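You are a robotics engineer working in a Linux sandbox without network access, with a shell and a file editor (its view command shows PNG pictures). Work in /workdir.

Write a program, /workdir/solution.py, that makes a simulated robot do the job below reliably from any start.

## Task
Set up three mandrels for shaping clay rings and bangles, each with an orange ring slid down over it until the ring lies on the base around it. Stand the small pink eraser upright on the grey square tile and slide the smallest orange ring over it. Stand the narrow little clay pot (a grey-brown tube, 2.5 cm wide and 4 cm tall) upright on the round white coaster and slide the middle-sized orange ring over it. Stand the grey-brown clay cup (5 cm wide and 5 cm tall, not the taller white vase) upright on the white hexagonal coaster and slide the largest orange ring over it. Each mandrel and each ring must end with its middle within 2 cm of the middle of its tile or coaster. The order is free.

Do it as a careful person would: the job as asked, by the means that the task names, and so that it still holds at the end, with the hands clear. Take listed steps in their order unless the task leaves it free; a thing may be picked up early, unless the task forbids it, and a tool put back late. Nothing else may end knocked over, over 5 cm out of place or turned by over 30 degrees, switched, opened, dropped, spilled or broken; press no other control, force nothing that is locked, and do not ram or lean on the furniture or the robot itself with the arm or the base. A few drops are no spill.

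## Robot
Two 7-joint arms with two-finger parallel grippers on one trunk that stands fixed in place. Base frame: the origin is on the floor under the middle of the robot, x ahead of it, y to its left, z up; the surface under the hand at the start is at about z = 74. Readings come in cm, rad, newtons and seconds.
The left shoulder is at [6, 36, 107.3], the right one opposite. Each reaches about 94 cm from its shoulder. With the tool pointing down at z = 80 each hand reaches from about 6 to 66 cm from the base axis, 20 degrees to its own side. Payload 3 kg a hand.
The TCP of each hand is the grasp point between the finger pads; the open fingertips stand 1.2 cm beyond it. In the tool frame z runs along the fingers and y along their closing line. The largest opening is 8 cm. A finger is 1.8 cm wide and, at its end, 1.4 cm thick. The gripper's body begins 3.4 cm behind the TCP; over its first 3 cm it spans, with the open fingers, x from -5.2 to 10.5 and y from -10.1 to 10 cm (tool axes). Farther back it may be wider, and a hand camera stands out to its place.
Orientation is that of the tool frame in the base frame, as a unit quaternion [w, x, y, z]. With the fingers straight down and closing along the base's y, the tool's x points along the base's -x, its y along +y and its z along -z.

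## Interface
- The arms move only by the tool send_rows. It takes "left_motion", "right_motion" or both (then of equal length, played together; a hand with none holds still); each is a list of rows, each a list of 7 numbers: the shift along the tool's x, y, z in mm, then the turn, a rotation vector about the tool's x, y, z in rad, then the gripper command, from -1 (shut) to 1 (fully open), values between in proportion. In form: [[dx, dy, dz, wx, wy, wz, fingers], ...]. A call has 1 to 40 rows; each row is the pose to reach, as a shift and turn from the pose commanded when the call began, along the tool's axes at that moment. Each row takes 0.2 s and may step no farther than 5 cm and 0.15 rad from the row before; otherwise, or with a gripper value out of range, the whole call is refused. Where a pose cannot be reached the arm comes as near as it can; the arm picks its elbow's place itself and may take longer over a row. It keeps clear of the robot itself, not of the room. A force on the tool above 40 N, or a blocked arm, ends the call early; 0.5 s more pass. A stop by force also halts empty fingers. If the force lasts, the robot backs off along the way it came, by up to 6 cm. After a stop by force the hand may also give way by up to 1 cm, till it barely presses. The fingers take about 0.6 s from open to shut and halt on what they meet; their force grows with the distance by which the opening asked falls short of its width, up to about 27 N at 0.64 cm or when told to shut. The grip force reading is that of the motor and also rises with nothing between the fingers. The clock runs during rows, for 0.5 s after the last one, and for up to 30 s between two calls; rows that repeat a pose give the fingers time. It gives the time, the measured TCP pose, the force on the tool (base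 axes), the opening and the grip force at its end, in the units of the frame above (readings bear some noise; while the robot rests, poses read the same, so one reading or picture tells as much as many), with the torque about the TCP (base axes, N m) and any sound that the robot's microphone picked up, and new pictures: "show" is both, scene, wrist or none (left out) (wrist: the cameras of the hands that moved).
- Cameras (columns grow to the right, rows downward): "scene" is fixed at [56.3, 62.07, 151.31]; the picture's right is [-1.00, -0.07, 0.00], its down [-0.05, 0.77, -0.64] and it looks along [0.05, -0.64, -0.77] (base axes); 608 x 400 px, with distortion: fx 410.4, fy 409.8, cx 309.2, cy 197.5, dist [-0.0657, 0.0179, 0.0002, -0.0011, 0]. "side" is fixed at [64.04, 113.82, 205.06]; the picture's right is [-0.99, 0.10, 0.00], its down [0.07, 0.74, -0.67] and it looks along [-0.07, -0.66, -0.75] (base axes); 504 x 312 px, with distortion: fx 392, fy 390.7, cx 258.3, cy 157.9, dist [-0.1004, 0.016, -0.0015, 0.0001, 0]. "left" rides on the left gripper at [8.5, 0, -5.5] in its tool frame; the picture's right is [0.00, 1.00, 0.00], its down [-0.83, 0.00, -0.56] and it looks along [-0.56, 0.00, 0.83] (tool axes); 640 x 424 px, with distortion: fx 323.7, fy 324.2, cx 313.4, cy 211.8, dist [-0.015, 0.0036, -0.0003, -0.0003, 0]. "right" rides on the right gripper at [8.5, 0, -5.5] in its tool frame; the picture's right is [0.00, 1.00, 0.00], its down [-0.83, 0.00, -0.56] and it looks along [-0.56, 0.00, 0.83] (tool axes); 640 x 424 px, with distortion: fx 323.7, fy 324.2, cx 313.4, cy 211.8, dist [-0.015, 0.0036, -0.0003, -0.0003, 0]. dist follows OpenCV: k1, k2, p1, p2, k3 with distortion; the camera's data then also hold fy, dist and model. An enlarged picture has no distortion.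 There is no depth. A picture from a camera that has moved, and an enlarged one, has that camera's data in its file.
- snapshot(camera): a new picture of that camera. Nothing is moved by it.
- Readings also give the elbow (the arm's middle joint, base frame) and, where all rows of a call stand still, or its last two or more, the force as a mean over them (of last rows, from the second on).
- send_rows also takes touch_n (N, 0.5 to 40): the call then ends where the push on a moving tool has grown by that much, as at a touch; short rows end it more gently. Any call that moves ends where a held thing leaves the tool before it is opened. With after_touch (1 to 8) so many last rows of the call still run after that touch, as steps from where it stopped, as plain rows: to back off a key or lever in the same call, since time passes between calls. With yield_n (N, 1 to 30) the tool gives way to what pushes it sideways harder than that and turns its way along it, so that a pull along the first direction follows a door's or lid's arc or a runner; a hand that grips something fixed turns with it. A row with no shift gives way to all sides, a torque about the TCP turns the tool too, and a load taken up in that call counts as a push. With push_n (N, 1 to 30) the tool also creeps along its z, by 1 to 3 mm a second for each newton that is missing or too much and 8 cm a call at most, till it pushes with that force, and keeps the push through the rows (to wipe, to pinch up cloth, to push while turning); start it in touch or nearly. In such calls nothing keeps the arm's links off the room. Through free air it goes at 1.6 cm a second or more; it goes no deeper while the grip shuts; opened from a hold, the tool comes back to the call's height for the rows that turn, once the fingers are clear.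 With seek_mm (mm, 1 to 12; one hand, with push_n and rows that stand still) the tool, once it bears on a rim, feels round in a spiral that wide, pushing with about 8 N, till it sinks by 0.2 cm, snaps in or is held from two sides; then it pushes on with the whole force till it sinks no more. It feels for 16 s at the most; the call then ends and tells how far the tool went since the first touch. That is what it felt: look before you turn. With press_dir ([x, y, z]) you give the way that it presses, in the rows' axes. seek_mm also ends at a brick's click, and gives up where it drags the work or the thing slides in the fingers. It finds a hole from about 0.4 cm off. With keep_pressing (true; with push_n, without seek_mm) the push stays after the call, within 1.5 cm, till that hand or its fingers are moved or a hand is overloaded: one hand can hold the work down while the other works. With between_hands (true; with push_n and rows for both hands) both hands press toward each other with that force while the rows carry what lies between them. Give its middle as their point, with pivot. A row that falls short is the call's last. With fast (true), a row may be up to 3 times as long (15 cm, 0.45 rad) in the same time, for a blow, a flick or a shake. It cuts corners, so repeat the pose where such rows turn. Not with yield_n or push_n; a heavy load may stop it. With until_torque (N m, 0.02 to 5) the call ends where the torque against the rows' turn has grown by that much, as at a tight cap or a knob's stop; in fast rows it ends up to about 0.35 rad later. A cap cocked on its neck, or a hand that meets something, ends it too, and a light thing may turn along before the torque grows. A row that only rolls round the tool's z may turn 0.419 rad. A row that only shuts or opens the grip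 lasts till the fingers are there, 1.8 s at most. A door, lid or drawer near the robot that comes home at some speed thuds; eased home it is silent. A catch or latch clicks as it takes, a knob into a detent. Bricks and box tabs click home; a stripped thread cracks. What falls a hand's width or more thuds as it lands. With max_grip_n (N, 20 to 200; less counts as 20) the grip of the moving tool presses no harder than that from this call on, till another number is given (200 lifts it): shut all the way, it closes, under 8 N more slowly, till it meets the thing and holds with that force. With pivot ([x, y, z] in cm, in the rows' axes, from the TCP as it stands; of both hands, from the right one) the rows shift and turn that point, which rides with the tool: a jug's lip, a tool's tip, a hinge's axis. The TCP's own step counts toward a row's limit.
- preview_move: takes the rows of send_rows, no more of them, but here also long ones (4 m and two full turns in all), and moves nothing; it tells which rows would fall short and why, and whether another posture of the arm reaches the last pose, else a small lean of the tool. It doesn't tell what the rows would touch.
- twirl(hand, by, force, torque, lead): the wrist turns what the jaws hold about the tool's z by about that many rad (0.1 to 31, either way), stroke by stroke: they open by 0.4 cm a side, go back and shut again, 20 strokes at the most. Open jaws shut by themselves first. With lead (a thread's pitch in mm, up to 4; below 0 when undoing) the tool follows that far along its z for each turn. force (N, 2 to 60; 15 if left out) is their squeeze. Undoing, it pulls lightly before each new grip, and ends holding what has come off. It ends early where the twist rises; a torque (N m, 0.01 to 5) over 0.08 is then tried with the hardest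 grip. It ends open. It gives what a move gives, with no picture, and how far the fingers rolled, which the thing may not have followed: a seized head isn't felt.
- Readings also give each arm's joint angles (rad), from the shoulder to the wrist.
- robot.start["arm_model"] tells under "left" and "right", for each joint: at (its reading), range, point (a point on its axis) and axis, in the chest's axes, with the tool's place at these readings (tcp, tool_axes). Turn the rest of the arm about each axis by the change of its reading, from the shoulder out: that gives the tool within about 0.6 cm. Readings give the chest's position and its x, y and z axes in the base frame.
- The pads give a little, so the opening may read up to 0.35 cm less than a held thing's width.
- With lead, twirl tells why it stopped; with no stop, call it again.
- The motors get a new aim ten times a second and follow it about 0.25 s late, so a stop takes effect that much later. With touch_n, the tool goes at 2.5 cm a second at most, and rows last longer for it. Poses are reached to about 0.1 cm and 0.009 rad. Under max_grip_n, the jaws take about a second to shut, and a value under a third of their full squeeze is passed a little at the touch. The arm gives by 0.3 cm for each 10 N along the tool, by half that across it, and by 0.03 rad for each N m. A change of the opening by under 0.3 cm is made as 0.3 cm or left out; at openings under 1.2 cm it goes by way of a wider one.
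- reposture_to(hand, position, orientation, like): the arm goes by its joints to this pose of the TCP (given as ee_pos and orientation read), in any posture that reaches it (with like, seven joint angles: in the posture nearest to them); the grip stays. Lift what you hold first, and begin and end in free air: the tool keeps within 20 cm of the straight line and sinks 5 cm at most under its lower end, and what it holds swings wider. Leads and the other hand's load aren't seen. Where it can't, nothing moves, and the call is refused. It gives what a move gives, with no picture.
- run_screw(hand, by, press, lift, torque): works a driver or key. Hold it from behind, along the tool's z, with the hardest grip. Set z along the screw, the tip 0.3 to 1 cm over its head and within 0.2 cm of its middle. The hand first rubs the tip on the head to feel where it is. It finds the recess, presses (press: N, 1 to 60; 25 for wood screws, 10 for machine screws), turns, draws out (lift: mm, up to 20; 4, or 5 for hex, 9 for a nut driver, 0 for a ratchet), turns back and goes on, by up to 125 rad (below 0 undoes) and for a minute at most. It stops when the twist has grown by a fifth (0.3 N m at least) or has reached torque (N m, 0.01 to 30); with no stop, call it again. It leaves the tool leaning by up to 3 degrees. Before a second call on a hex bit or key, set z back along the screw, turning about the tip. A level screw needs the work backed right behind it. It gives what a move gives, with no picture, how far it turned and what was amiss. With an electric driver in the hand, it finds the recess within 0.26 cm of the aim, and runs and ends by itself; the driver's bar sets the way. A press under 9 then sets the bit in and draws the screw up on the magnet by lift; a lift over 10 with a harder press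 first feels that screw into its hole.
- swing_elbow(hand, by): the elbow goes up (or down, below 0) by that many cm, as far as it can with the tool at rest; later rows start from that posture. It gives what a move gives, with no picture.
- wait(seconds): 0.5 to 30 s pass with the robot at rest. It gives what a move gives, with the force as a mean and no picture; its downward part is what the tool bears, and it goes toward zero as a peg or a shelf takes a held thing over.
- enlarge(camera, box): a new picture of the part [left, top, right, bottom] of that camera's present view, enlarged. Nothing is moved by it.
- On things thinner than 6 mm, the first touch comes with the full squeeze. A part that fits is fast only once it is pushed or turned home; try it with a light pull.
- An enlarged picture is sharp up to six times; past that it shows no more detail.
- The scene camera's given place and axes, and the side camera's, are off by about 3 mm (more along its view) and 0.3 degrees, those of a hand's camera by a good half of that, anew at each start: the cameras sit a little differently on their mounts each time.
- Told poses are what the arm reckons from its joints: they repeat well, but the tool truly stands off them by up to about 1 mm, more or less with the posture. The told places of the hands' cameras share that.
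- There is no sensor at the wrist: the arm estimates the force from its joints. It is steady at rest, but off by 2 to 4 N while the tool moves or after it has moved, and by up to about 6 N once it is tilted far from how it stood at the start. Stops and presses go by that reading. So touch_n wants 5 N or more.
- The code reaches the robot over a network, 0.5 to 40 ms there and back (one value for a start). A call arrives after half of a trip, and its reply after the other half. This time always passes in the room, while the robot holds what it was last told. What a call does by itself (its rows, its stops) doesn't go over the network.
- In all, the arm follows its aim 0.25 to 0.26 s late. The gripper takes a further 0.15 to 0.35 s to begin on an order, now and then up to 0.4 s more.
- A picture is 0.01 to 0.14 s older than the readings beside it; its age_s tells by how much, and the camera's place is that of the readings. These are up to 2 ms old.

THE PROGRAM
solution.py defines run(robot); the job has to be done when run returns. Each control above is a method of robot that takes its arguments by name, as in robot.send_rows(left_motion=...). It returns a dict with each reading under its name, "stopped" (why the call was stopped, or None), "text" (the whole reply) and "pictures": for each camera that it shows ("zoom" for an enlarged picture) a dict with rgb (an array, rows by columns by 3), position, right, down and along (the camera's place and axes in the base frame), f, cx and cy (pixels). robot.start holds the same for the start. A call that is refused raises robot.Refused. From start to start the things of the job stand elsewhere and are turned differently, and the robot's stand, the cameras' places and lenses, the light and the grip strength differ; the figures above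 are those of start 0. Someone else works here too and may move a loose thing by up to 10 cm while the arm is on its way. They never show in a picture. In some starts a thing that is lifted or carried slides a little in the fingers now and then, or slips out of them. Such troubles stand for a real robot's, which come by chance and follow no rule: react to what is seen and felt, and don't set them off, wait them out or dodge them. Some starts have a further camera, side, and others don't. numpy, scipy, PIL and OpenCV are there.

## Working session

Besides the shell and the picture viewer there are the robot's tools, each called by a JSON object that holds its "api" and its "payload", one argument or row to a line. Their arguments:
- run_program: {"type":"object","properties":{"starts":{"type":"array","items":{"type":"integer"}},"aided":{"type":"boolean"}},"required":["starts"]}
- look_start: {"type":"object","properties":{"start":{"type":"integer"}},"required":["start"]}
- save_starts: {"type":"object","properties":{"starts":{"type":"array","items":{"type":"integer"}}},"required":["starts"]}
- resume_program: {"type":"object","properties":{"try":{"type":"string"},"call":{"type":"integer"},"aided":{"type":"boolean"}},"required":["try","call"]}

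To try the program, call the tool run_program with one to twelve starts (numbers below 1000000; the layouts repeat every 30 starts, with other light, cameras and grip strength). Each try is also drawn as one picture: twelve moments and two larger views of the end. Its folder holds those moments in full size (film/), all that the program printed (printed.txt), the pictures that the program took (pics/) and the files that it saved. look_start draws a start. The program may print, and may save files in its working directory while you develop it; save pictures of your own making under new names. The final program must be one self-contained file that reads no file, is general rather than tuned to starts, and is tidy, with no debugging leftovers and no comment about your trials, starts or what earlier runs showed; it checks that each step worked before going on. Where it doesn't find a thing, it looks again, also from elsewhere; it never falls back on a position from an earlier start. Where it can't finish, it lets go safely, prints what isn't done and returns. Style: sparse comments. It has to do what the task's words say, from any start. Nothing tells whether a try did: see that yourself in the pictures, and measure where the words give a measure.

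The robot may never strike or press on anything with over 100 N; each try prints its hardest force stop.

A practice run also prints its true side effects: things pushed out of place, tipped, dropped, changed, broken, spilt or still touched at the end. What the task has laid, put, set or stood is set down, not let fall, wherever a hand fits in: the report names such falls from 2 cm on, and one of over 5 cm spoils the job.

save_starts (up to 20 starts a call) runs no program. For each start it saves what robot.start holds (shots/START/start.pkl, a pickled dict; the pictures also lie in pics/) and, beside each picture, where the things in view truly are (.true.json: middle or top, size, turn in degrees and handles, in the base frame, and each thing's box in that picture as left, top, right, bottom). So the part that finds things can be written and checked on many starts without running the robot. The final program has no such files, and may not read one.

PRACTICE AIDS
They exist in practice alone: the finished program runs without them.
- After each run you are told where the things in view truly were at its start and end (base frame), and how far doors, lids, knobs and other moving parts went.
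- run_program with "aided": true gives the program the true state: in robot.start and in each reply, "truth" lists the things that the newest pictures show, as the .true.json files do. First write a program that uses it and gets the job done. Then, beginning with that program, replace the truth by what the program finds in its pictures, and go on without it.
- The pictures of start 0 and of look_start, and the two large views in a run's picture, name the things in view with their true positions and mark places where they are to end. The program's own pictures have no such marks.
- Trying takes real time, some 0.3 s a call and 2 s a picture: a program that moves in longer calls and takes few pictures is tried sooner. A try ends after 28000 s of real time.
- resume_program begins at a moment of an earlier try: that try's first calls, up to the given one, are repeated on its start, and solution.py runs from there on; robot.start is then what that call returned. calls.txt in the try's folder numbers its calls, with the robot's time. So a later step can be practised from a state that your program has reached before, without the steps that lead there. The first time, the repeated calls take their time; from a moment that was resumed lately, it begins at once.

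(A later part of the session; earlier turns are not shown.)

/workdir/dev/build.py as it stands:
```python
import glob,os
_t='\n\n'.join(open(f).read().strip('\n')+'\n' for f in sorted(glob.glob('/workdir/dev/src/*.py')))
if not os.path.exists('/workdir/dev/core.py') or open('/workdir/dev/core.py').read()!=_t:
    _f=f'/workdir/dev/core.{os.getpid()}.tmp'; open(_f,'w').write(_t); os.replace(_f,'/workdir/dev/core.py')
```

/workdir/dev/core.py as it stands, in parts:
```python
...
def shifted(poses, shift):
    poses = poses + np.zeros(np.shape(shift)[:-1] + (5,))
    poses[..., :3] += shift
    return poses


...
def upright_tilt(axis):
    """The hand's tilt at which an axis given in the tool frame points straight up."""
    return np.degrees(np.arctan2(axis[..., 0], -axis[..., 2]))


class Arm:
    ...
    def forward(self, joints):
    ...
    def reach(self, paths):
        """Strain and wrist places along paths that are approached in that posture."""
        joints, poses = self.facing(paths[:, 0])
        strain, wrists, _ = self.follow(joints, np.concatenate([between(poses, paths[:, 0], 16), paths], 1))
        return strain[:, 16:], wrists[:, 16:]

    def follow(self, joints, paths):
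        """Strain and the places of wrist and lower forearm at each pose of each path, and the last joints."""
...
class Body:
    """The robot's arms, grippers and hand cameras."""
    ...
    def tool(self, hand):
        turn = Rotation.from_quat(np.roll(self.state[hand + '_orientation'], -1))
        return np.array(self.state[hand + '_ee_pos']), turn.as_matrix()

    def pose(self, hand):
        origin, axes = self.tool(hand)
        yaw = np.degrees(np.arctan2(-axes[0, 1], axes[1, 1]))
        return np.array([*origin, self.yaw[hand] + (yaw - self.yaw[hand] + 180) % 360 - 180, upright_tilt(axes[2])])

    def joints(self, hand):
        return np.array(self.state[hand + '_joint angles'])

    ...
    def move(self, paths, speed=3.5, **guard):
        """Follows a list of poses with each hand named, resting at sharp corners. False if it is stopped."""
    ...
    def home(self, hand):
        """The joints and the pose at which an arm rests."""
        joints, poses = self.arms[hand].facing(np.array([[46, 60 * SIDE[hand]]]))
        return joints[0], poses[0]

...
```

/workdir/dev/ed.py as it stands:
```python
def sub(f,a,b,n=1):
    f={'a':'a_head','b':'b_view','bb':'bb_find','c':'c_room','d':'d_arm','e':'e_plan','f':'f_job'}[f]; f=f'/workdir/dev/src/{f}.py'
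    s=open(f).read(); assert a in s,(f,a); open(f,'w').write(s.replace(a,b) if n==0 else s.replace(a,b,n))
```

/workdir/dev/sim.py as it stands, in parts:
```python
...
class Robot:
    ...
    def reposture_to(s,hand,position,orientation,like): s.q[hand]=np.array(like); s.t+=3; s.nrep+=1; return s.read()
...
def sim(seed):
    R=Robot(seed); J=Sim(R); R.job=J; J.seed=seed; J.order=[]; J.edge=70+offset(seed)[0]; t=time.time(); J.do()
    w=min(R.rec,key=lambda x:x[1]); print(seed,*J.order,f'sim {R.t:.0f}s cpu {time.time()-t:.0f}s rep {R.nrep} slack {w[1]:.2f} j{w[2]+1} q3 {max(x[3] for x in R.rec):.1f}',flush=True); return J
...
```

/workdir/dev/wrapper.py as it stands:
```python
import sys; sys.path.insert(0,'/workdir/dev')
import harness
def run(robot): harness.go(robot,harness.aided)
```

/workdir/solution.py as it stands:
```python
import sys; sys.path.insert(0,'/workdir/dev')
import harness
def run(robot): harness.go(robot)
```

```bash
cd /workdir && cat > dev/sim2.py <<'E'
from sim import *
J=sim(int(sys.argv[1])); R=J.body.robot
for i,(h,sl,j,q3,Q) in enumerate(R.rec):
    if sl<.1 or q3>1.3:
        for q in Q[::4]:
            p,a,_,_=R.arms[h].forward(q[None]); print(i,h,p[0].round(),round(np.degrees(np.arctan2(-a[0,0,1],a[0,1,1]))),round(upright_tilt(a[0,2])),q)
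        if i>28+int(sys.argv[2]): break
E
python3 dev/sim2.py 9 0 | head -40;python3 dev/sim2.py 4 0 | head -40
```

```text
 9 eraser right pick   3.3 yaw   30 t -17 [3.4, 1.4] | put   1.6 yaw  -50 t -17 [5.6, 1.6] tile [-0.78  0.78] slack 0.01 j4 q3 2.5
9 eraR smaL potL midL cupL larL sim 187s cpu 12s rep 3 slack 0.01 j4 q3 2.5
26 right [ 50. -12. 110.] 4 -3 [ 0.53 -0.19 -0.02  2.21 -0.03  1.08  0.44]
26 right [ 46. -25. 110.] 22 -13 [ 0.47 -0.57 -0.19  2.59 -0.11  0.89 -0.03]
26 right [ 41. -33. 106.] 30 -17 [ 0.39 -0.8  -0.36  2.86 -0.2   0.78 -0.3 ]
26 right [ 41. -33.  93.] 30 -17 [ 0.46 -0.43 -0.51  3.02 -0.2   0.25 -0.37]
26 right [ 41. -33.  83.] 30 -17 [ 1.99 -0.19 -1.95  2.99  0.18 -0.19 -0.69]
27 right [ 41. -33.  82.] 30 -17 [ 2.17 -0.23 -2.11  2.98  0.23 -0.23 -0.73]
27 right [ 41. -33.  78.] 30 -17 [ 2.46 -0.41 -2.4   2.93  0.34 -0.38 -0.87]
27 right [ 43. -32.  77.] 30 -17 [ 2.56 -0.46 -2.46  2.87  0.39 -0.38 -0.89]
27 right [ 44. -31.  76.] 30 -17 [ 2.62 -0.52 -2.51  2.81  0.41 -0.4  -0.91]
28 right [ 44. -31.  76.] 30 -17 [ 2.62 -0.52 -2.51  2.81  0.41 -0.4  -0.91]
29 right [ 44. -31.  77.] 30 -17 [ 2.61 -0.48 -2.48  2.83  0.41 -0.37 -0.9 ]
29 right [ 41. -33.  78.] 30 -17 [ 2.47 -0.42 -2.41  2.93  0.34 -0.39 -0.88]
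 4 eraser right pick   1.9 yaw   50 t -17 [1.3, 2.4] | put   2.4 yaw  -40 t -17 [7.0, 1.6] tile [0. 0.] slack 0.03 j4 q3 1.0
 4 small  left  pick   4.2 yaw   20 t  -9 [0.4, 1.9] | put   0.6 yaw  -60 t  -9 [5.0, 2.4] tile [0. 0.] slack 0.58 j2 q3 2.0
4 eraR smaL potL midL cupL larL sim 177s cpu 9s rep 1 slack 0.03 j4 q3 2.0
26 right [ 50. -11. 110.] 6 -2 [-0.05 -0.19  0.55  2.18  0.1   1.09  0.34]
26 right [ 46. -16. 110.] 32 -11 [ 0.05 -0.45  0.37  2.47  0.24  0.92 -0.29]
26 right [ 40. -20. 109.] 50 -17 [ 0.19 -0.71  0.2   2.74  0.36  0.87 -0.72]
26 right [ 37. -20.  97.] 50 -17 [ 0.29 -0.56  0.23  2.99  0.51  0.48 -0.8 ]
26 right [ 37. -20.  83.] 50 -17 [ 0.87  0.08 -0.18  2.78  1.74  0.07 -1.9 ]
37 right [68. -4. 85.] -40 -17 [ 1.33  1.07 -1.    1.64  0.77  0.83  0.85]
37 right [68. -4. 94.] -40 -17 [ 1.4   0.95 -1.12  1.64  0.68  0.96  0.86]
37 right [ 62. -11. 102.] -21 -9 [ 1.64  0.56 -1.33  1.98  0.54  0.95  0.45]
37 right [ 54. -20. 110.] -1 0 [ 2.21  0.37 -2.    2.13  0.36  1.18  0.07]
37 right [ 52. -12. 110.] 0 0 [ 2.27  0.41 -1.93  2.11  0.41  1.21  0.17]
```

```bash
cd /workdir && python3 - <<'E'
import sys; sys.path.insert(0,'dev')
from ed import sub
sub('d',"strains.append(20 * np.exp(np.minimum(-slack / 0.1, 4)).sum(1) + 20 * np.maximum(miss - 2, 0))","strains.append(20 * np.exp(np.minimum(-slack / 0.1, 4)).sum(1) + 20 * np.maximum(miss - 2, 0) + 2.5 * joints[:, 2] ** 2)")
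sub('d',"np.minimum(slack[:, 3] + 0.05,","np.minimum(slack[:, 3],")
sub('d',"return np.stack(strains, 1), np.stack(wrists, 1), joints","return np.stack(strains, 1), np.stack(wrists, 1)")
sub('d',"Strain and the places of wrist and lower forearm at each pose of each path, and the last joints.","Strain, and the places of wrist and lower forearm, at each pose of each path.")
sub('d',"strain, wrists, _ = self","strain, wrists = self")
sub('e',"strain, _, joints = self.body.arms[hand].follow(self.body.joints(hand), paths)","strain = self.body.arms[hand].follow(self.body.joints(hand), paths)[0]")
sub('e',"3 * strain.mean(1) + 4 * strain.max(1) + 40 * joints[:, 2] ** 2","4 * strain.max(1) + 10 * strain[:, -1]")
sub('e',"self.body.arms[hand].reach(poses[:, [3, 2, 1, 0, 0]])","self.body.arms[hand].reach(np.concatenate([shifted(poses[:, 3:], [[[0, 0, 12], [0, 0, 6]]]), poses[:, [3, 2, 1, 0, 0]]], 1))")
E
python3 dev/build.py; (python3 dev/sim.py $(seq 0 2 28) > /tmp/a.txt 2>&1 & python3 dev/sim.py $(seq 1 2 29) > /tmp/b.txt 2>&1; wait); cat /tmp/a.txt /tmp/b.txt | cut -c1-170
```

```text
0 eraL smaL potL midL cupL larL sim 154s cpu 9s rep 1 slack 0.52 j4 q3 0.9
2 eraL smaL potL midL cupL larL sim 165s cpu 9s rep 2 slack 0.37 j4 q3 1.1
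4 eraL smaL potL midL cupL larL sim 177s cpu 9s rep 2 slack 0.40 j4 q3 0.6
6 eraL smaL potL midL cupL larL sim 162s cpu 9s rep 2 slack 0.45 j4 q3 0.5
 8 eraser left  pick  37.9 yaw  -90 t -34 [-0.1, -0.1] | put   4.1 yaw  -70 t -26 [5.8, 1.4] tile [0. 0.] slack 0.66 j2 q3 1.0
8 potL midL cupL larL eraL smaL sim 183s cpu 19s rep 3 slack 0.34 j4 q3 1.0
10 eraL smaL potL midL cupL larL sim 165s cpu 13s rep 1 slack 0.37 j4 q3 0.5
12 eraser left  pick  20.6 yaw  -20 t -17 [0.1, 0.7] | put   1.0 yaw -100 t -17 [5.6, 3.5] None [36.5 -5.5] slack 0.60 j6 q3 0.7
12 small  left  pick   8.5 yaw  -50 t -34 [1.1, 0.7] | put  14.7 yaw  -80 t -38 [4.3, 0.4] tile [0. 0.] slack 0.24 j6 q3 0.8
12 potL midL cupL larL eraL eraL smaL sim 206s cpu 49s rep 3 slack 0.24 j6 q3 1.2
14 eraL smaL potL midL cupL larL sim 165s cpu 9s rep 2 slack 0.37 j4 q3 1.1
16 eraL smaL potL midL cupL larL sim 168s cpu 13s rep 2 slack 0.22 j4 q3 0.6
18 pot    right pick  12.4 yaw  200 t -17 [0.7, 0.8] | put   1.5 yaw  140 t -17 [5.2, 3.5] round [0. 0.] slack 0.75 j4 q3 1.0
18 eraL smaL potR midL cupL larL sim 222s cpu 9s rep 4 slack 0.37 j4 q3 1.2
20 eraL smaL potL midL cupL larL sim 184s cpu 10s rep 3 slack 0.31 j4 q3 1.2
22 small  left  pick   4.4 yaw    0 t -34 [1.1, 3.5] | put  13.0 yaw  -80 t -38 [3.6, 0.6] tile [0. 0.] slack 0.32 j6 q3 0.9
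22 eraL potL midL cupL larL smaL sim 168s cpu 26s rep 2 slack 0.32 j6 q3 1.0
24 eraser left  pick   4.3 yaw -150 t   0 [0.6, 1.4] | put   0.1 yaw  -40 t   0 [6.2, 3.1] None [39.  -3.5] slack 0.41 j4 q3 0.7
24 eraL eraL smaL potL midL cupL larL sim 180s cpu 13s rep 1 slack 0.23 j4 q3 0.7
26 eraL smaL potL midL cupL larL sim 166s cpu 9s rep 1 slack 0.23 j4 q3 1.2
28 eraL smaL potL midL cupL larL sim 160s cpu 9s rep 2 slack 0.42 j4 q3 0.8
1 eraL smaL potL midL cupL larL sim 165s cpu 9s rep 2 slack 0.37 j4 q3 1.1
3 eraL smaL potL midL cupL larL sim 159s cpu 8s rep 2 slack 0.37 j4 q3 1.2
 5 middle left  pick  13.2 yaw   20 t -17 [0.0, 1.8] | put   0.5 yaw  -40 t -17 [4.1, 7.4] round [0. 0.] slack 0.54 j7 q3 0.8
 5 cup    left  pick   0.2 yaw  -40 t   0 [2.1, 4.7] | put   0.0 yaw  -40 t  -0 [4.5, 4.0] hex [0. 0.] slack 0.45 j4 q3 1.4
5 eraL smaL potR midL cupL larL sim 219s cpu 10s rep 4 slack 0.37 j4 q3 1.4
 7 eraser right pick   5.0 yaw   50 t -30 [2.0, 1.7] | put   2.6 yaw  180 t -26 [6.5, 3.1] None [56.5 -1.5] slack -1.26 j1 q3 3.3
 7 eraser left  pick   0.8 yaw  -40 t -17 [7.1, 2.8] | put   2.7 yaw  -80 t -21 [3.3, 1.6] tile [0. 0.] slack -0.44 j1 q3 2.7
 7 small  right pick  24.2 yaw  -50 t -17 [0.4, 0.2] | put   1.6 yaw   30 t -17 [5.5, 3.3] None [56.5 -1.5] slack 0.41 j2 q3 0.7
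7 potL midL cupL larL eraR eraL smaR smaL sim 259s cpu 32s rep 4 slack -1.26 j1 q3 3.3
9 eraR smaL potL midL cupL larL sim 186s cpu 12s rep 2 slack 0.23 j4 q3 0.7
11 eraser left  pick  64.1 yaw  -70 t -34 [1.7, -0.5] | put   9.8 yaw  -60 t -38 [4.8, 0.7] tile [-1.1 -0. ] slack 0.54 j2 q3 0.6
11 small  right pick   5.2 yaw  120 t  34 [1.1, 1.4] | put   9.2 yaw  120 t  34 [3.7, 0.5] tile [0. 0.] slack 0.59 j2 q3 0.7
11 potL midL cupL larL eraL smaR sim 185s cpu 38s rep 2 slack 0.37 j4 q3 0.8
13 eraser left  pick  12.8 yaw  -30 t -24 [3.0, 1.4] | put   3.2 yaw  -80 t -24 [3.8, 1.5] tile [0.  1.1] slack 0.32 j7 q3 0.8
13 potL midL cupL larL eraL smaL sim 182s cpu 37s rep 2 slack 0.32 j7 q3 1.0
15 middle left  pick  10.8 yaw   20 t -24 [0.1, 1.1] | put   1.1 yaw -100 t -24 [3.2, 5.1] round [0. 0.] slack 0.44 j6 q3 1.1
15 cup    left  pick   7.1 yaw  -50 t   0 [1.4, 2.5] | put   0.0 yaw  -40 t  -0 [5.2, 3.8] hex [0. 0.] slack 0.53 j4 q3 1.4
15 eraL smaL potL midL cupL larL sim 187s cpu 12s rep 3 slack 0.37 j4 q3 1.4
17 eraser left  pick  69.5 yaw -100 t -34 [0.0, -0.4] | put   3.4 yaw  -70 t -34 [4.2, 1.9] tile [0.  1.1] slack 0.41 j2 q3 1.1
17 potL midL cupL larL eraL smaL sim 184s cpu 36s rep 3 slack 0.34 j7 q3 1.1
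19 cup    left  pick  12.5 yaw  -10 t -17 [5.2, 2.1] | put   0.5 yaw  -30 t -17 [5.8, 4.0] hex [0. 0.] slack 0.66 j2 q3 0.3
19 eraL smaL potL midL cupL larL sim 174s cpu 9s rep 1 slack 0.52 j4 q3 0.6
21 eraser left  pick  13.2 yaw  -10 t -17 [4.2, 1.4] | put   1.0 yaw  -80 t -17 [6.2, 2.5] tile [0. 0.] slack 0.50 j7 q3 0.8
21 potL midL cupL larL eraL smaL sim 177s cpu 20s rep 2 slack 0.37 j4 q3 0.9
23 eraL smaL potL midL cupL larL sim 164s cpu 12s rep 1 slack 0.37 j4 q3 0.5
25 eraser left  pick  28.4 yaw  -50 t -34 [0.8, -0.0] | put   6.6 yaw  -80 t -34 [3.3, 0.8] tile [0.  1.1] slack 0.50 j2 q3 0.8
25 small  left  pick   1.0 yaw  -50 t   0 [2.1, 1.6] | put   0.2 yaw  -40 t  -0 [6.3, 2.6] None [46.5 -2. ] slack 0.62 j2 q3 1.0
25 small  left  pick   2.9 yaw -100 t -34 [5.1, 2.8] | put  15.7 yaw  -80 t -38 [2.9, 0.3] tile [0. 0.] slack 0.49 j2 q3 1.0
25 potL midL cupL larL eraL smaL smaL sim 206s cpu 38s rep 3 slack 0.46 j4 q3 1.0
27 eraL smaL potL midL cupL larL sim 178s cpu 8s rep 3 slack 0.36 j4 q3 1.3
29 eraser left  pick   9.0 yaw  -70 t -34 [0.4, 1.2] | put   4.9 yaw  -90 t -34 [2.9, 1.5] tile [0.  1.1] slack 0.63 j2 q3 0.6
29 cup    left  pick   6.9 yaw  -60 t  -9 [1.0, 2.3] | put   0.1 yaw  -40 t  -9 [4.4, 4.6] hex [0. 0.] slack 0.47 j4 q3 1.4
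29 small  left  pick   8.5 yaw  -50 t -34 [1.1, 0.7] | put   8.9 yaw  -90 t -38 [2.3, 1.1] tile [0. 0.] slack 0.40 j6 q3 1.0
29 eraL potL midL cupL larL smaL sim 206s cpu 26s rep 3 slack 0.37 j4 q3 1.4
```

```bash
cd /workdir && python3 dev/sim2.py 7 100 | head -32
```

```text
 7 eraser right pick   5.0 yaw   50 t -30 [2.0, 1.7] | put   2.6 yaw  180 t -26 [6.5, 3.1] None [56.5 -1.5] slack -1.26 j1 q3 3.3
 7 eraser left  pick   0.8 yaw  -40 t -17 [7.1, 2.8] | put   2.7 yaw  -80 t -21 [3.3, 1.6] tile [0. 0.] slack -0.44 j1 q3 2.7
 7 small  right pick  24.2 yaw  -50 t -17 [0.4, 0.2] | put   1.6 yaw   30 t -17 [5.5, 3.3] None [56.5 -1.5] slack 0.41 j2 q3 0.7
7 potL midL cupL larL eraR eraL smaR smaL sim 259s cpu 32s rep 4 slack -1.26 j1 q3 3.3
68 right [ 51. -12. 110.] 6 -4 [ 0.53 -0.17 -0.02  2.19 -0.03  1.06  0.42]
68 right [ 50. -21. 110.] 29 -18 [ 0.52 -0.44 -0.2   2.53 -0.04  0.75 -0.16]
68 right [ 49. -32. 110.] 50 -30 [ 0.61 -0.65 -0.59  2.65  0.05  0.68 -0.85]
68 right [ 50. -38. 100.] 50 -30 [ 0.74 -0.5  -0.92  2.73  0.12  0.46 -1.15]
68 right [ 50. -38.  86.] 50 -30 [ 1.6  -0.46 -1.78  2.74  0.4   0.06 -1.52]
69 right [ 50. -38.  82.] 50 -30 [ 1.83 -0.57 -2.03  2.72  0.38 -0.06 -1.57]
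69 right [ 50. -38.  79.] 50 -30 [ 1.93 -0.67 -2.15  2.68  0.36 -0.14 -1.61]
69 right [ 52. -35.  78.] 50 -30 [ 2.08 -0.71 -2.21  2.62  0.38 -0.18 -1.59]
69 right [ 53. -34.  77.] 50 -30 [ 2.18 -0.74 -2.25  2.57  0.4  -0.2  -1.57]
70 right [ 53. -34.  76.] 50 -30 [ 2.19 -0.78 -2.27  2.56  0.4  -0.21 -1.58]
71 right [ 53. -34.  77.] 50 -30 [ 2.18 -0.74 -2.25  2.57  0.4  -0.2  -1.57]
71 right [ 51. -36.  78.] 50 -30 [ 2.04 -0.7  -2.2   2.64  0.38 -0.17 -1.59]
72 right [ 50. -38.  81.] 50 -30 [ 1.86 -0.6  -2.07  2.71  0.37 -0.09 -1.58]
72 right [ 50. -38.  90.] 50 -30 [ 1.34 -0.39 -1.51  2.75  0.41  0.17 -1.48]
72 right [ 50. -34.  93.] 50 -30 [ 1.15 -0.36 -1.21  2.76  0.4   0.22 -1.35]
72 right [ 52. -26.  95.] 50 -30 [ 1.3  -0.29 -1.12  2.71  0.5   0.17 -1.2 ]
72 right [ 53. -17.  94.] 50 -30 [ 1.89 -0.14 -1.47  2.59  0.79  0.14 -1.24]
73 right [ 54. -11.  89.] 50 -30 [ 2.82 -0.33 -2.29  2.49  0.59 -0.07 -1.02]
73 right [55. -3. 86.] 50 -30 [ 3.31 -0.47 -2.65  2.32  0.56 -0.12 -0.89]
73 right [56.  4. 80.] 50 -30 [ 3.58 -0.68 -2.82  2.1   0.57 -0.15 -0.82]
73 right [58. 12. 80.] 50 -30 [ 3.88 -0.76 -3.06  1.88  0.6  -0.02 -0.7 ]
73 right [59. 19. 83.] 50 -30 [ 4.11 -0.84 -3.28  1.63  0.55  0.17 -0.49]
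74 right [59. 17. 83.] 65 -30 [ 3.87 -0.8  -3.04  1.68  0.53  0.2  -0.85]
74 right [58. 13. 79.] 93 -29 [ 3.56 -0.86 -2.79  1.7   0.44  0.37 -1.41]
74 right [58.  8. 78.] 121 -28 [ 3.41 -0.87 -2.73  1.67  0.28  0.66 -1.79]
74 right [57.  4. 78.] 149 -27 [ 3.35 -0.88 -2.71  1.6   0.1   0.94 -2.14]
74 right [57. -1. 80.] 177 -26 [ 3.31 -0.84 -2.7   1.59 -0.08  1.16 -2.49]
75 right [57. -2. 80.] 180 -26 [ 3.32 -0.85 -2.7   1.58 -0.11  1.16 -2.54]
```

```bash
cd /workdir && cat > dev/probe_swing.py <<'E'
import sys; sys.path.insert(0,'/workdir/dev')
import numpy as np, core
from core import *
def run(robot):
    b=Body(robot); h='right'
    def show(tag): print(tag,b.pose(h).round(1).tolist(),b.joints(h).round(2).tolist(),b.state[h+'_elbow'],round(b.state['t'],1))
    def swing(by=20):
        r=robot.swing_elbow(hand=h,by=by); b.state.update(r); show(' swing'); print('   ',[l for l in r['text'].split('\n') if ': [' not in l and not l.startswith(('left_','right_','t:'))])
    for p in ([49,-32,110,50,-30],[46,-34,103,50,-30],[40,-10,95,50,-30],[40,-10,90,120,-30],[52,-5,90,0,30],[55,10,90,-50,-30],[45,-10,92,100,0]):
        b.move({h:[p]}); show('at'); swing()
    swing()
E
cp solution.py dev/wrapper.py; cp dev/probe_swing.py solution.py
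```

```text
(no output)
```

{"api": "run_program", "payload": {
  "starts": [1]
}}

```text
start 1: the program crashed; ended at 21 s after 11 calls; force stops 0; side effects: none; picture: runs/015_start1/film.png
truly, at the start (base frame, cm): pink eraser middle [44.5, -17.9, 75.2], turned -90.0 degrees; damp clay tile middle [57.5, -9.0, 74.3], turned -90.0 degrees; small shaping ring middle [66.0, 10.0, 75.0], turned -90.0 degrees; tall clay pot middle [37.2, 9.0, 76.1], turned -90.0 degrees; round clay coaster middle [53.0, 0.5, 74.3], turned -90.0 degrees; medium shaping ring middle [66.0, 18.0, 75.0], turned -90.0 degrees; damp clay cup middle [31.0, -11.0, 76.6], turned -90.0 degrees; hexagonal clay coaster middle [63.0, 0.0, 74.3], turned -90.0 degrees; large shaping ring middle [64.0, 27.0, 75.0], turned -90.0 degrees; back end flap middle [69.2, -31.1, 88.3], turned to 48.0 degrees (shut -90.0, open 48.0); near side flap middle [53.9, -22.6, 87.1], turned to 78.0 degrees (shut -90.0, open 78.0); packing paper middle [63.7, -34.2, 81.2], its own corners [[63.0, -28.4, 74.4], [61.1, -37.9, 74.4], [61.1, -38.0, 85.9], [63.5, -28.2, 86.8]], 11% lying open; far side flap middle [55.8, -40.7, 89.4], turned to 26.0 degrees (shut -90.0, open 26.0); cardboard box middle [54.9, -32.7, 80.2], turned -84.0 degrees; ball stylus middle [52.1, 24.2, 74.5], turned -61.0 degrees; clay pack middle [56.1, -32.5, 77.4], turned -83.0 degrees
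truly, at the end (base frame, cm): pink eraser middle [44.5, -17.9, 75.2], turned -90.0 degrees; damp clay tile middle [57.5, -9.0, 74.3], turned -90.0 degrees; small shaping ring middle [66.0, 10.0, 75.0], turned -90.0 degrees; tall clay pot middle [37.2, 9.0, 76.1], turned -90.0 degrees; round clay coaster middle [53.0, 0.5, 74.3], turned -90.0 degrees; medium shaping ring middle [66.0, 18.0, 75.0], turned -90.0 degrees; damp clay cup middle [31.0, -11.0, 76.6], turned -90.0 degrees; hexagonal clay coaster middle [63.0, 0.0, 74.3], turned -90.0 degrees; large shaping ring middle [64.0, 27.0, 75.0], turned -90.0 degrees; sandpaper middle [52.8, 16.9, 74.5], its own corners [[47.7, 22.5, 74.8], [49.0, 7.2, 74.0], [60.7, 12.7, 74.2], [55.3, 26.6, 75.5]], 100% lying open; steel modelling tool middle [45.6, 13.1, 74.3], turned 91.0 degrees; ball stylus middle [52.1, 24.2, 74.5], turned -61.0 degrees; clay coil middle [40.8, -1.0, 74.5], turned -132.0 degrees; steel pottery rib middle [42.5, -3.9, 74.1], turned -90.0 degrees; paper towel middle [36.2, 8.6, 74.1], its own corners [[27.9, 22.0, 74.0], [30.2, -8.8, 74.0], [48.1, -0.7, 74.0], [44.2, 23.1, 74.1]], 100% lying open; clay chiminea middle [36.5, 18.5, 79.2], turned -106.0 degrees
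truly, parts that move: back end flap turns from -90 (shut) to 48 (open) degrees: 48 at the start, 48 to 48 on the way, 48 at the end; near side flap turns from -90 (shut) to 78 (open) degrees: 78 at the start, 78 to 78 on the way, 78 at the end; far side flap turns from -90 (shut) to 26 (open) degrees: 26 at the start, 26 to 26 on the way, 26 at the end; front end flap turns from -90 (shut) to 22 (open) degrees: 22 at the start, 22 to 22 on the way, 22 at the end
at [49.0, -31.9, 110.0, 50.0, -30.2] [0.26, -0.56, -0.25, 2.65, 0.4, 0.71, -1.12] [-3.1, -40.51, 138.4] 2.5
 swing [49.0, -31.9, 110.0, 50.0, -30.2] [0.26, -0.56, -0.25, 2.65, 0.4, 0.71, -1.12] [-3.0, -40.5, 138.38] 3.4
    ['right hand out of reach, approached as far as the arm can: row 1']
at [45.9, -34.1, 103.1, 49.9, -29.8] [0.27, -0.56, -0.32, 2.82, 0.44, 0.57, -1.25] [-3.11, -41.19, 138.22] 4.7
 swing [46.0, -34.0, 103.1, 50.0, -29.7] [0.03, -0.53, -0.07, 2.8, 0.64, 0.64, -1.4] [-2.81, -36.79, 138.69] 5.8
    ['right hand out of reach, approached as far as the arm can: row 1']
at [40.0, -10.0, 95.0, 50.0, -30.0] [0.57, -0.21, 0.26, 2.79, 1.22, 0.08, -1.23] [5.9, -33.52, 139.9] 8.2
 swing [40.0, -10.0, 95.0, 50.1, -30.1] [0.57, -0.21, 0.26, 2.79, 1.22, 0.08, -1.23] [5.9, -33.59, 139.9] 9.0
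    ['right hand out of reach, approached as far as the arm can: row 1']
at [40.1, -10.0, 90.0, 119.8, -29.9] [0.5, -0.0, 0.02, 2.58, 0.83, 0.74, -2.24] [13.11, -31.89, 138.91] 11.7
 swing [40.1, -10.0, 90.1, 119.7, -29.9] [0.5, -0.0, 0.02, 2.58, 0.83, 0.74, -2.24] [13.11, -31.89, 138.91] 12.6
    ['right hand out of reach, approached as far as the arm can: row 1']
at [52.0, -4.9, 90.0, 0.1, 30.3] [0.55, 0.5, -0.04, 1.79, 0.27, 1.33, 0.38] [25.21, -24.6, 131.1] 17.3
 swing [52.0, -4.9, 90.0, 0.2, 30.1] [0.55, 0.5, -0.04, 1.79, 0.27, 1.33, 0.38] [25.21, -24.6, 131.1] 18.1
    ['right hand out of reach, approached as far as the arm can: row 1']
Traceback (most recent call last):
  File "solution.py", line 10, in run
    b.move({h:[p]}); show('at'); swing()
    ~~~~~~^^^^^^^^^
  File "/workdir/dev/core.py", line 795, in move
    raise Trouble('an arm fell short')
core.Trouble: an arm fell short
```

```bash
cd /workdir && cat > dev/probe_swing.py <<'E'
import sys; sys.path.insert(0,'/workdir/dev')
import numpy as np, core
from core import *
def run(robot):
    b=Body(robot); h='right'
    b.move({'left':[b.home('left')[1]]})
    def show(tag): print(tag,b.pose(h).round(1).tolist(),b.joints(h).round(2).tolist(),round(b.state['t'],1))
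    def swing():
        q=b.joints(h); like=q+q[2]*np.array([1,0,-1,0,0,0,0])
        try: r=robot.reposture_to(hand=h,position=b.state[h+'_ee_pos'],orientation=b.state[h+'_orientation'],like=like.tolist())
        except robot.Refused as e: print('refused',e); return
        b.state.update(r); show(' rep'); print('   ',[l for l in r['text'].split('\n') if ': [' not in l and not l.startswith(('left_','right_','t:'))])
    for p in ([49,-32,110,50,-30],[46,-34,100,50,-30],[40,-10,95,50,-30],[40,-10,90,120,-30],[52,-5,90,0,30],[55,10,90,-50,-30],[45,-10,92,100,0]):
        b.move({h:[p]}); show('at'); swing()
E
cp dev/probe_swing.py solution.py
```

```text
(no output)
```

{"api": "run_program", "payload": {
  "starts": [1]
}}

```text
start 1: the program ran to its end; ended at 33 s after 15 calls; force stops 0; side effects: none; picture: runs/016_start1/film.png
truly, at the start (base frame, cm): pink eraser middle [44.5, -17.9, 75.2], turned -90.0 degrees; damp clay tile middle [57.5, -9.0, 74.3], turned -90.0 degrees; small shaping ring middle [66.0, 10.0, 75.0], turned -90.0 degrees; tall clay pot middle [37.2, 9.0, 76.1], turned -90.0 degrees; round clay coaster middle [53.0, 0.5, 74.3], turned -90.0 degrees; medium shaping ring middle [66.0, 18.0, 75.0], turned -90.0 degrees; damp clay cup middle [31.0, -11.0, 76.6], turned -90.0 degrees; hexagonal clay coaster middle [63.0, 0.0, 74.3], turned -90.0 degrees; large shaping ring middle [64.0, 27.0, 75.0], turned -90.0 degrees; back end flap middle [69.2, -31.1, 88.3], turned to 48.0 degrees (shut -90.0, open 48.0); near side flap middle [53.9, -22.6, 87.1], turned to 78.0 degrees (shut -90.0, open 78.0); packing paper middle [63.7, -34.2, 81.2], its own corners [[63.0, -28.4, 74.4], [61.1, -37.9, 74.4], [61.1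, -38.0, 85.9], [63.5, -28.2, 86.8]], 11% lying open; far side flap middle [55.8, -40.7, 89.4], turned to 26.0 degrees (shut -90.0, open 26.0); cardboard box middle [54.9, -32.7, 80.2], turned -84.0 degrees; ball stylus middle [52.1, 24.2, 74.5], turned -61.0 degrees; clay pack middle [56.1, -32.5, 77.4], turned -83.0 degrees
truly, at the end (base frame, cm): pink eraser middle [44.5, -17.9, 75.2], turned -90.0 degrees; damp clay tile middle [57.5, -9.0, 74.3], turned -90.0 degrees; small shaping ring middle [66.0, 10.0, 75.0], turned -90.0 degrees; tall clay pot middle [37.2, 9.0, 76.1], turned -90.0 degrees; round clay coaster middle [53.0, 0.5, 74.3], turned -90.0 degrees; medium shaping ring middle [66.0, 18.0, 75.0], turned -90.0 degrees; damp clay cup middle [31.0, -11.0, 76.6], turned -90.0 degrees; hexagonal clay coaster middle [63.0, 0.0, 74.3], turned -90.0 degrees; large shaping ring middle [64.0, 27.0, 75.0], turned -90.0 degrees; near side flap middle [53.9, -22.6, 87.1], turned to 78.0 degrees (shut -90.0, open 78.0); steel pottery rib middle [42.5, -3.9, 74.1], turned -90.0 degrees; clay crumb middle [51.6, -9.7, 74.3], turned -50.0 degrees; clay crumb middle [51.7, -8.8, 74.2], turned -90.0 degrees; clay coil middle [40.8, -1.0, 74.5], turned -132.0 degrees; green clay shaper middle [36.1, -15.9, 74.5], turned -4.0 degrees; yellow slip cup middle [38.5, -22.1, 75.6], turned -90.0 degrees
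truly, parts that move: back end flap turns from -90 (shut) to 48 (open) degrees: 48 at the start, 48 to 48 on the way, 48 at the end; near side flap turns from -90 (shut) to 78 (open) degrees: 78 at the start, 78 to 78 on the way, 78 at the end; far side flap turns from -90 (shut) to 26 (open) degrees: 26 at the start, 26 to 26 on the way, 26 at the end; front end flap turns from -90 (shut) to 22 (open) degrees: 22 at the start, 22 to 22 on the way, 22 at the end
at [49.0, -32.0, 109.9, 50.0, -30.3] [0.26, -0.56, -0.25, 2.65, 0.4, 0.71, -1.12] 5.5
 rep [49.0, -32.0, 109.9, 49.9, -30.3] [0.12, -0.54, -0.12, 2.64, 0.5, 0.74, -1.19] 6.5
    []
at [46.0, -34.0, 100.0, 49.9, -29.9] [0.19, -0.47, -0.22, 2.83, 0.64, 0.52, -1.42] 8.0
 rep [46.0, -34.0, 100.0, 49.9, -29.9] [0.07, -0.46, -0.09, 2.82, 0.73, 0.55, -1.48] 8.9
    []
at [40.0, -10.0, 95.0, 49.9, -29.9] [0.56, -0.21, 0.27, 2.79, 1.21, 0.08, -1.22] 11.2
 rep [40.0, -10.0, 95.0, 49.9, -29.9] [0.75, -0.21, 0.08, 2.81, 1.12, 0.04, -1.15] 12.4
    []
at [40.0, -10.0, 90.0, 120.0, -29.8] [0.71, 0.0, -0.19, 2.58, 0.82, 0.74, -2.24] 15.3
 rep [40.0, -10.0, 90.0, 120.0, -29.9] [0.71, 0.0, -0.19, 2.58, 0.82, 0.74, -2.24] 16.5
    []
at [52.0, -5.0, 90.0, 0.0, 30.3] [0.73, 0.51, -0.25, 1.79, 0.36, 1.36, 0.32] 21.2
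 rep [51.9, -4.9, 90.0, 0.0, 30.1] [0.6, 0.5, -0.09, 1.79, 0.29, 1.34, 0.36] 22.2
    []
at [55.0, 10.0, 90.0, -50.0, -29.8] [1.26, 0.68, -0.47, 1.65, -0.27, 0.98, 1.9] 25.4
 rep [55.0, 10.1, 90.0, -50.0, -30.1] [1.02, 0.64, -0.18, 1.63, -0.48, 1.03, 2.02] 26.6
    []
at [45.0, -10.1, 91.9, 100.1, -0.2] [0.18, 0.02, 0.4, 2.49, -0.0, 0.64, -1.16] 31.7
 rep [45.0, -10.1, 91.9, 100.0, -0.2] [0.18, 0.02, 0.4, 2.49, -0.0, 0.64, -1.16] 33.1
    []
```

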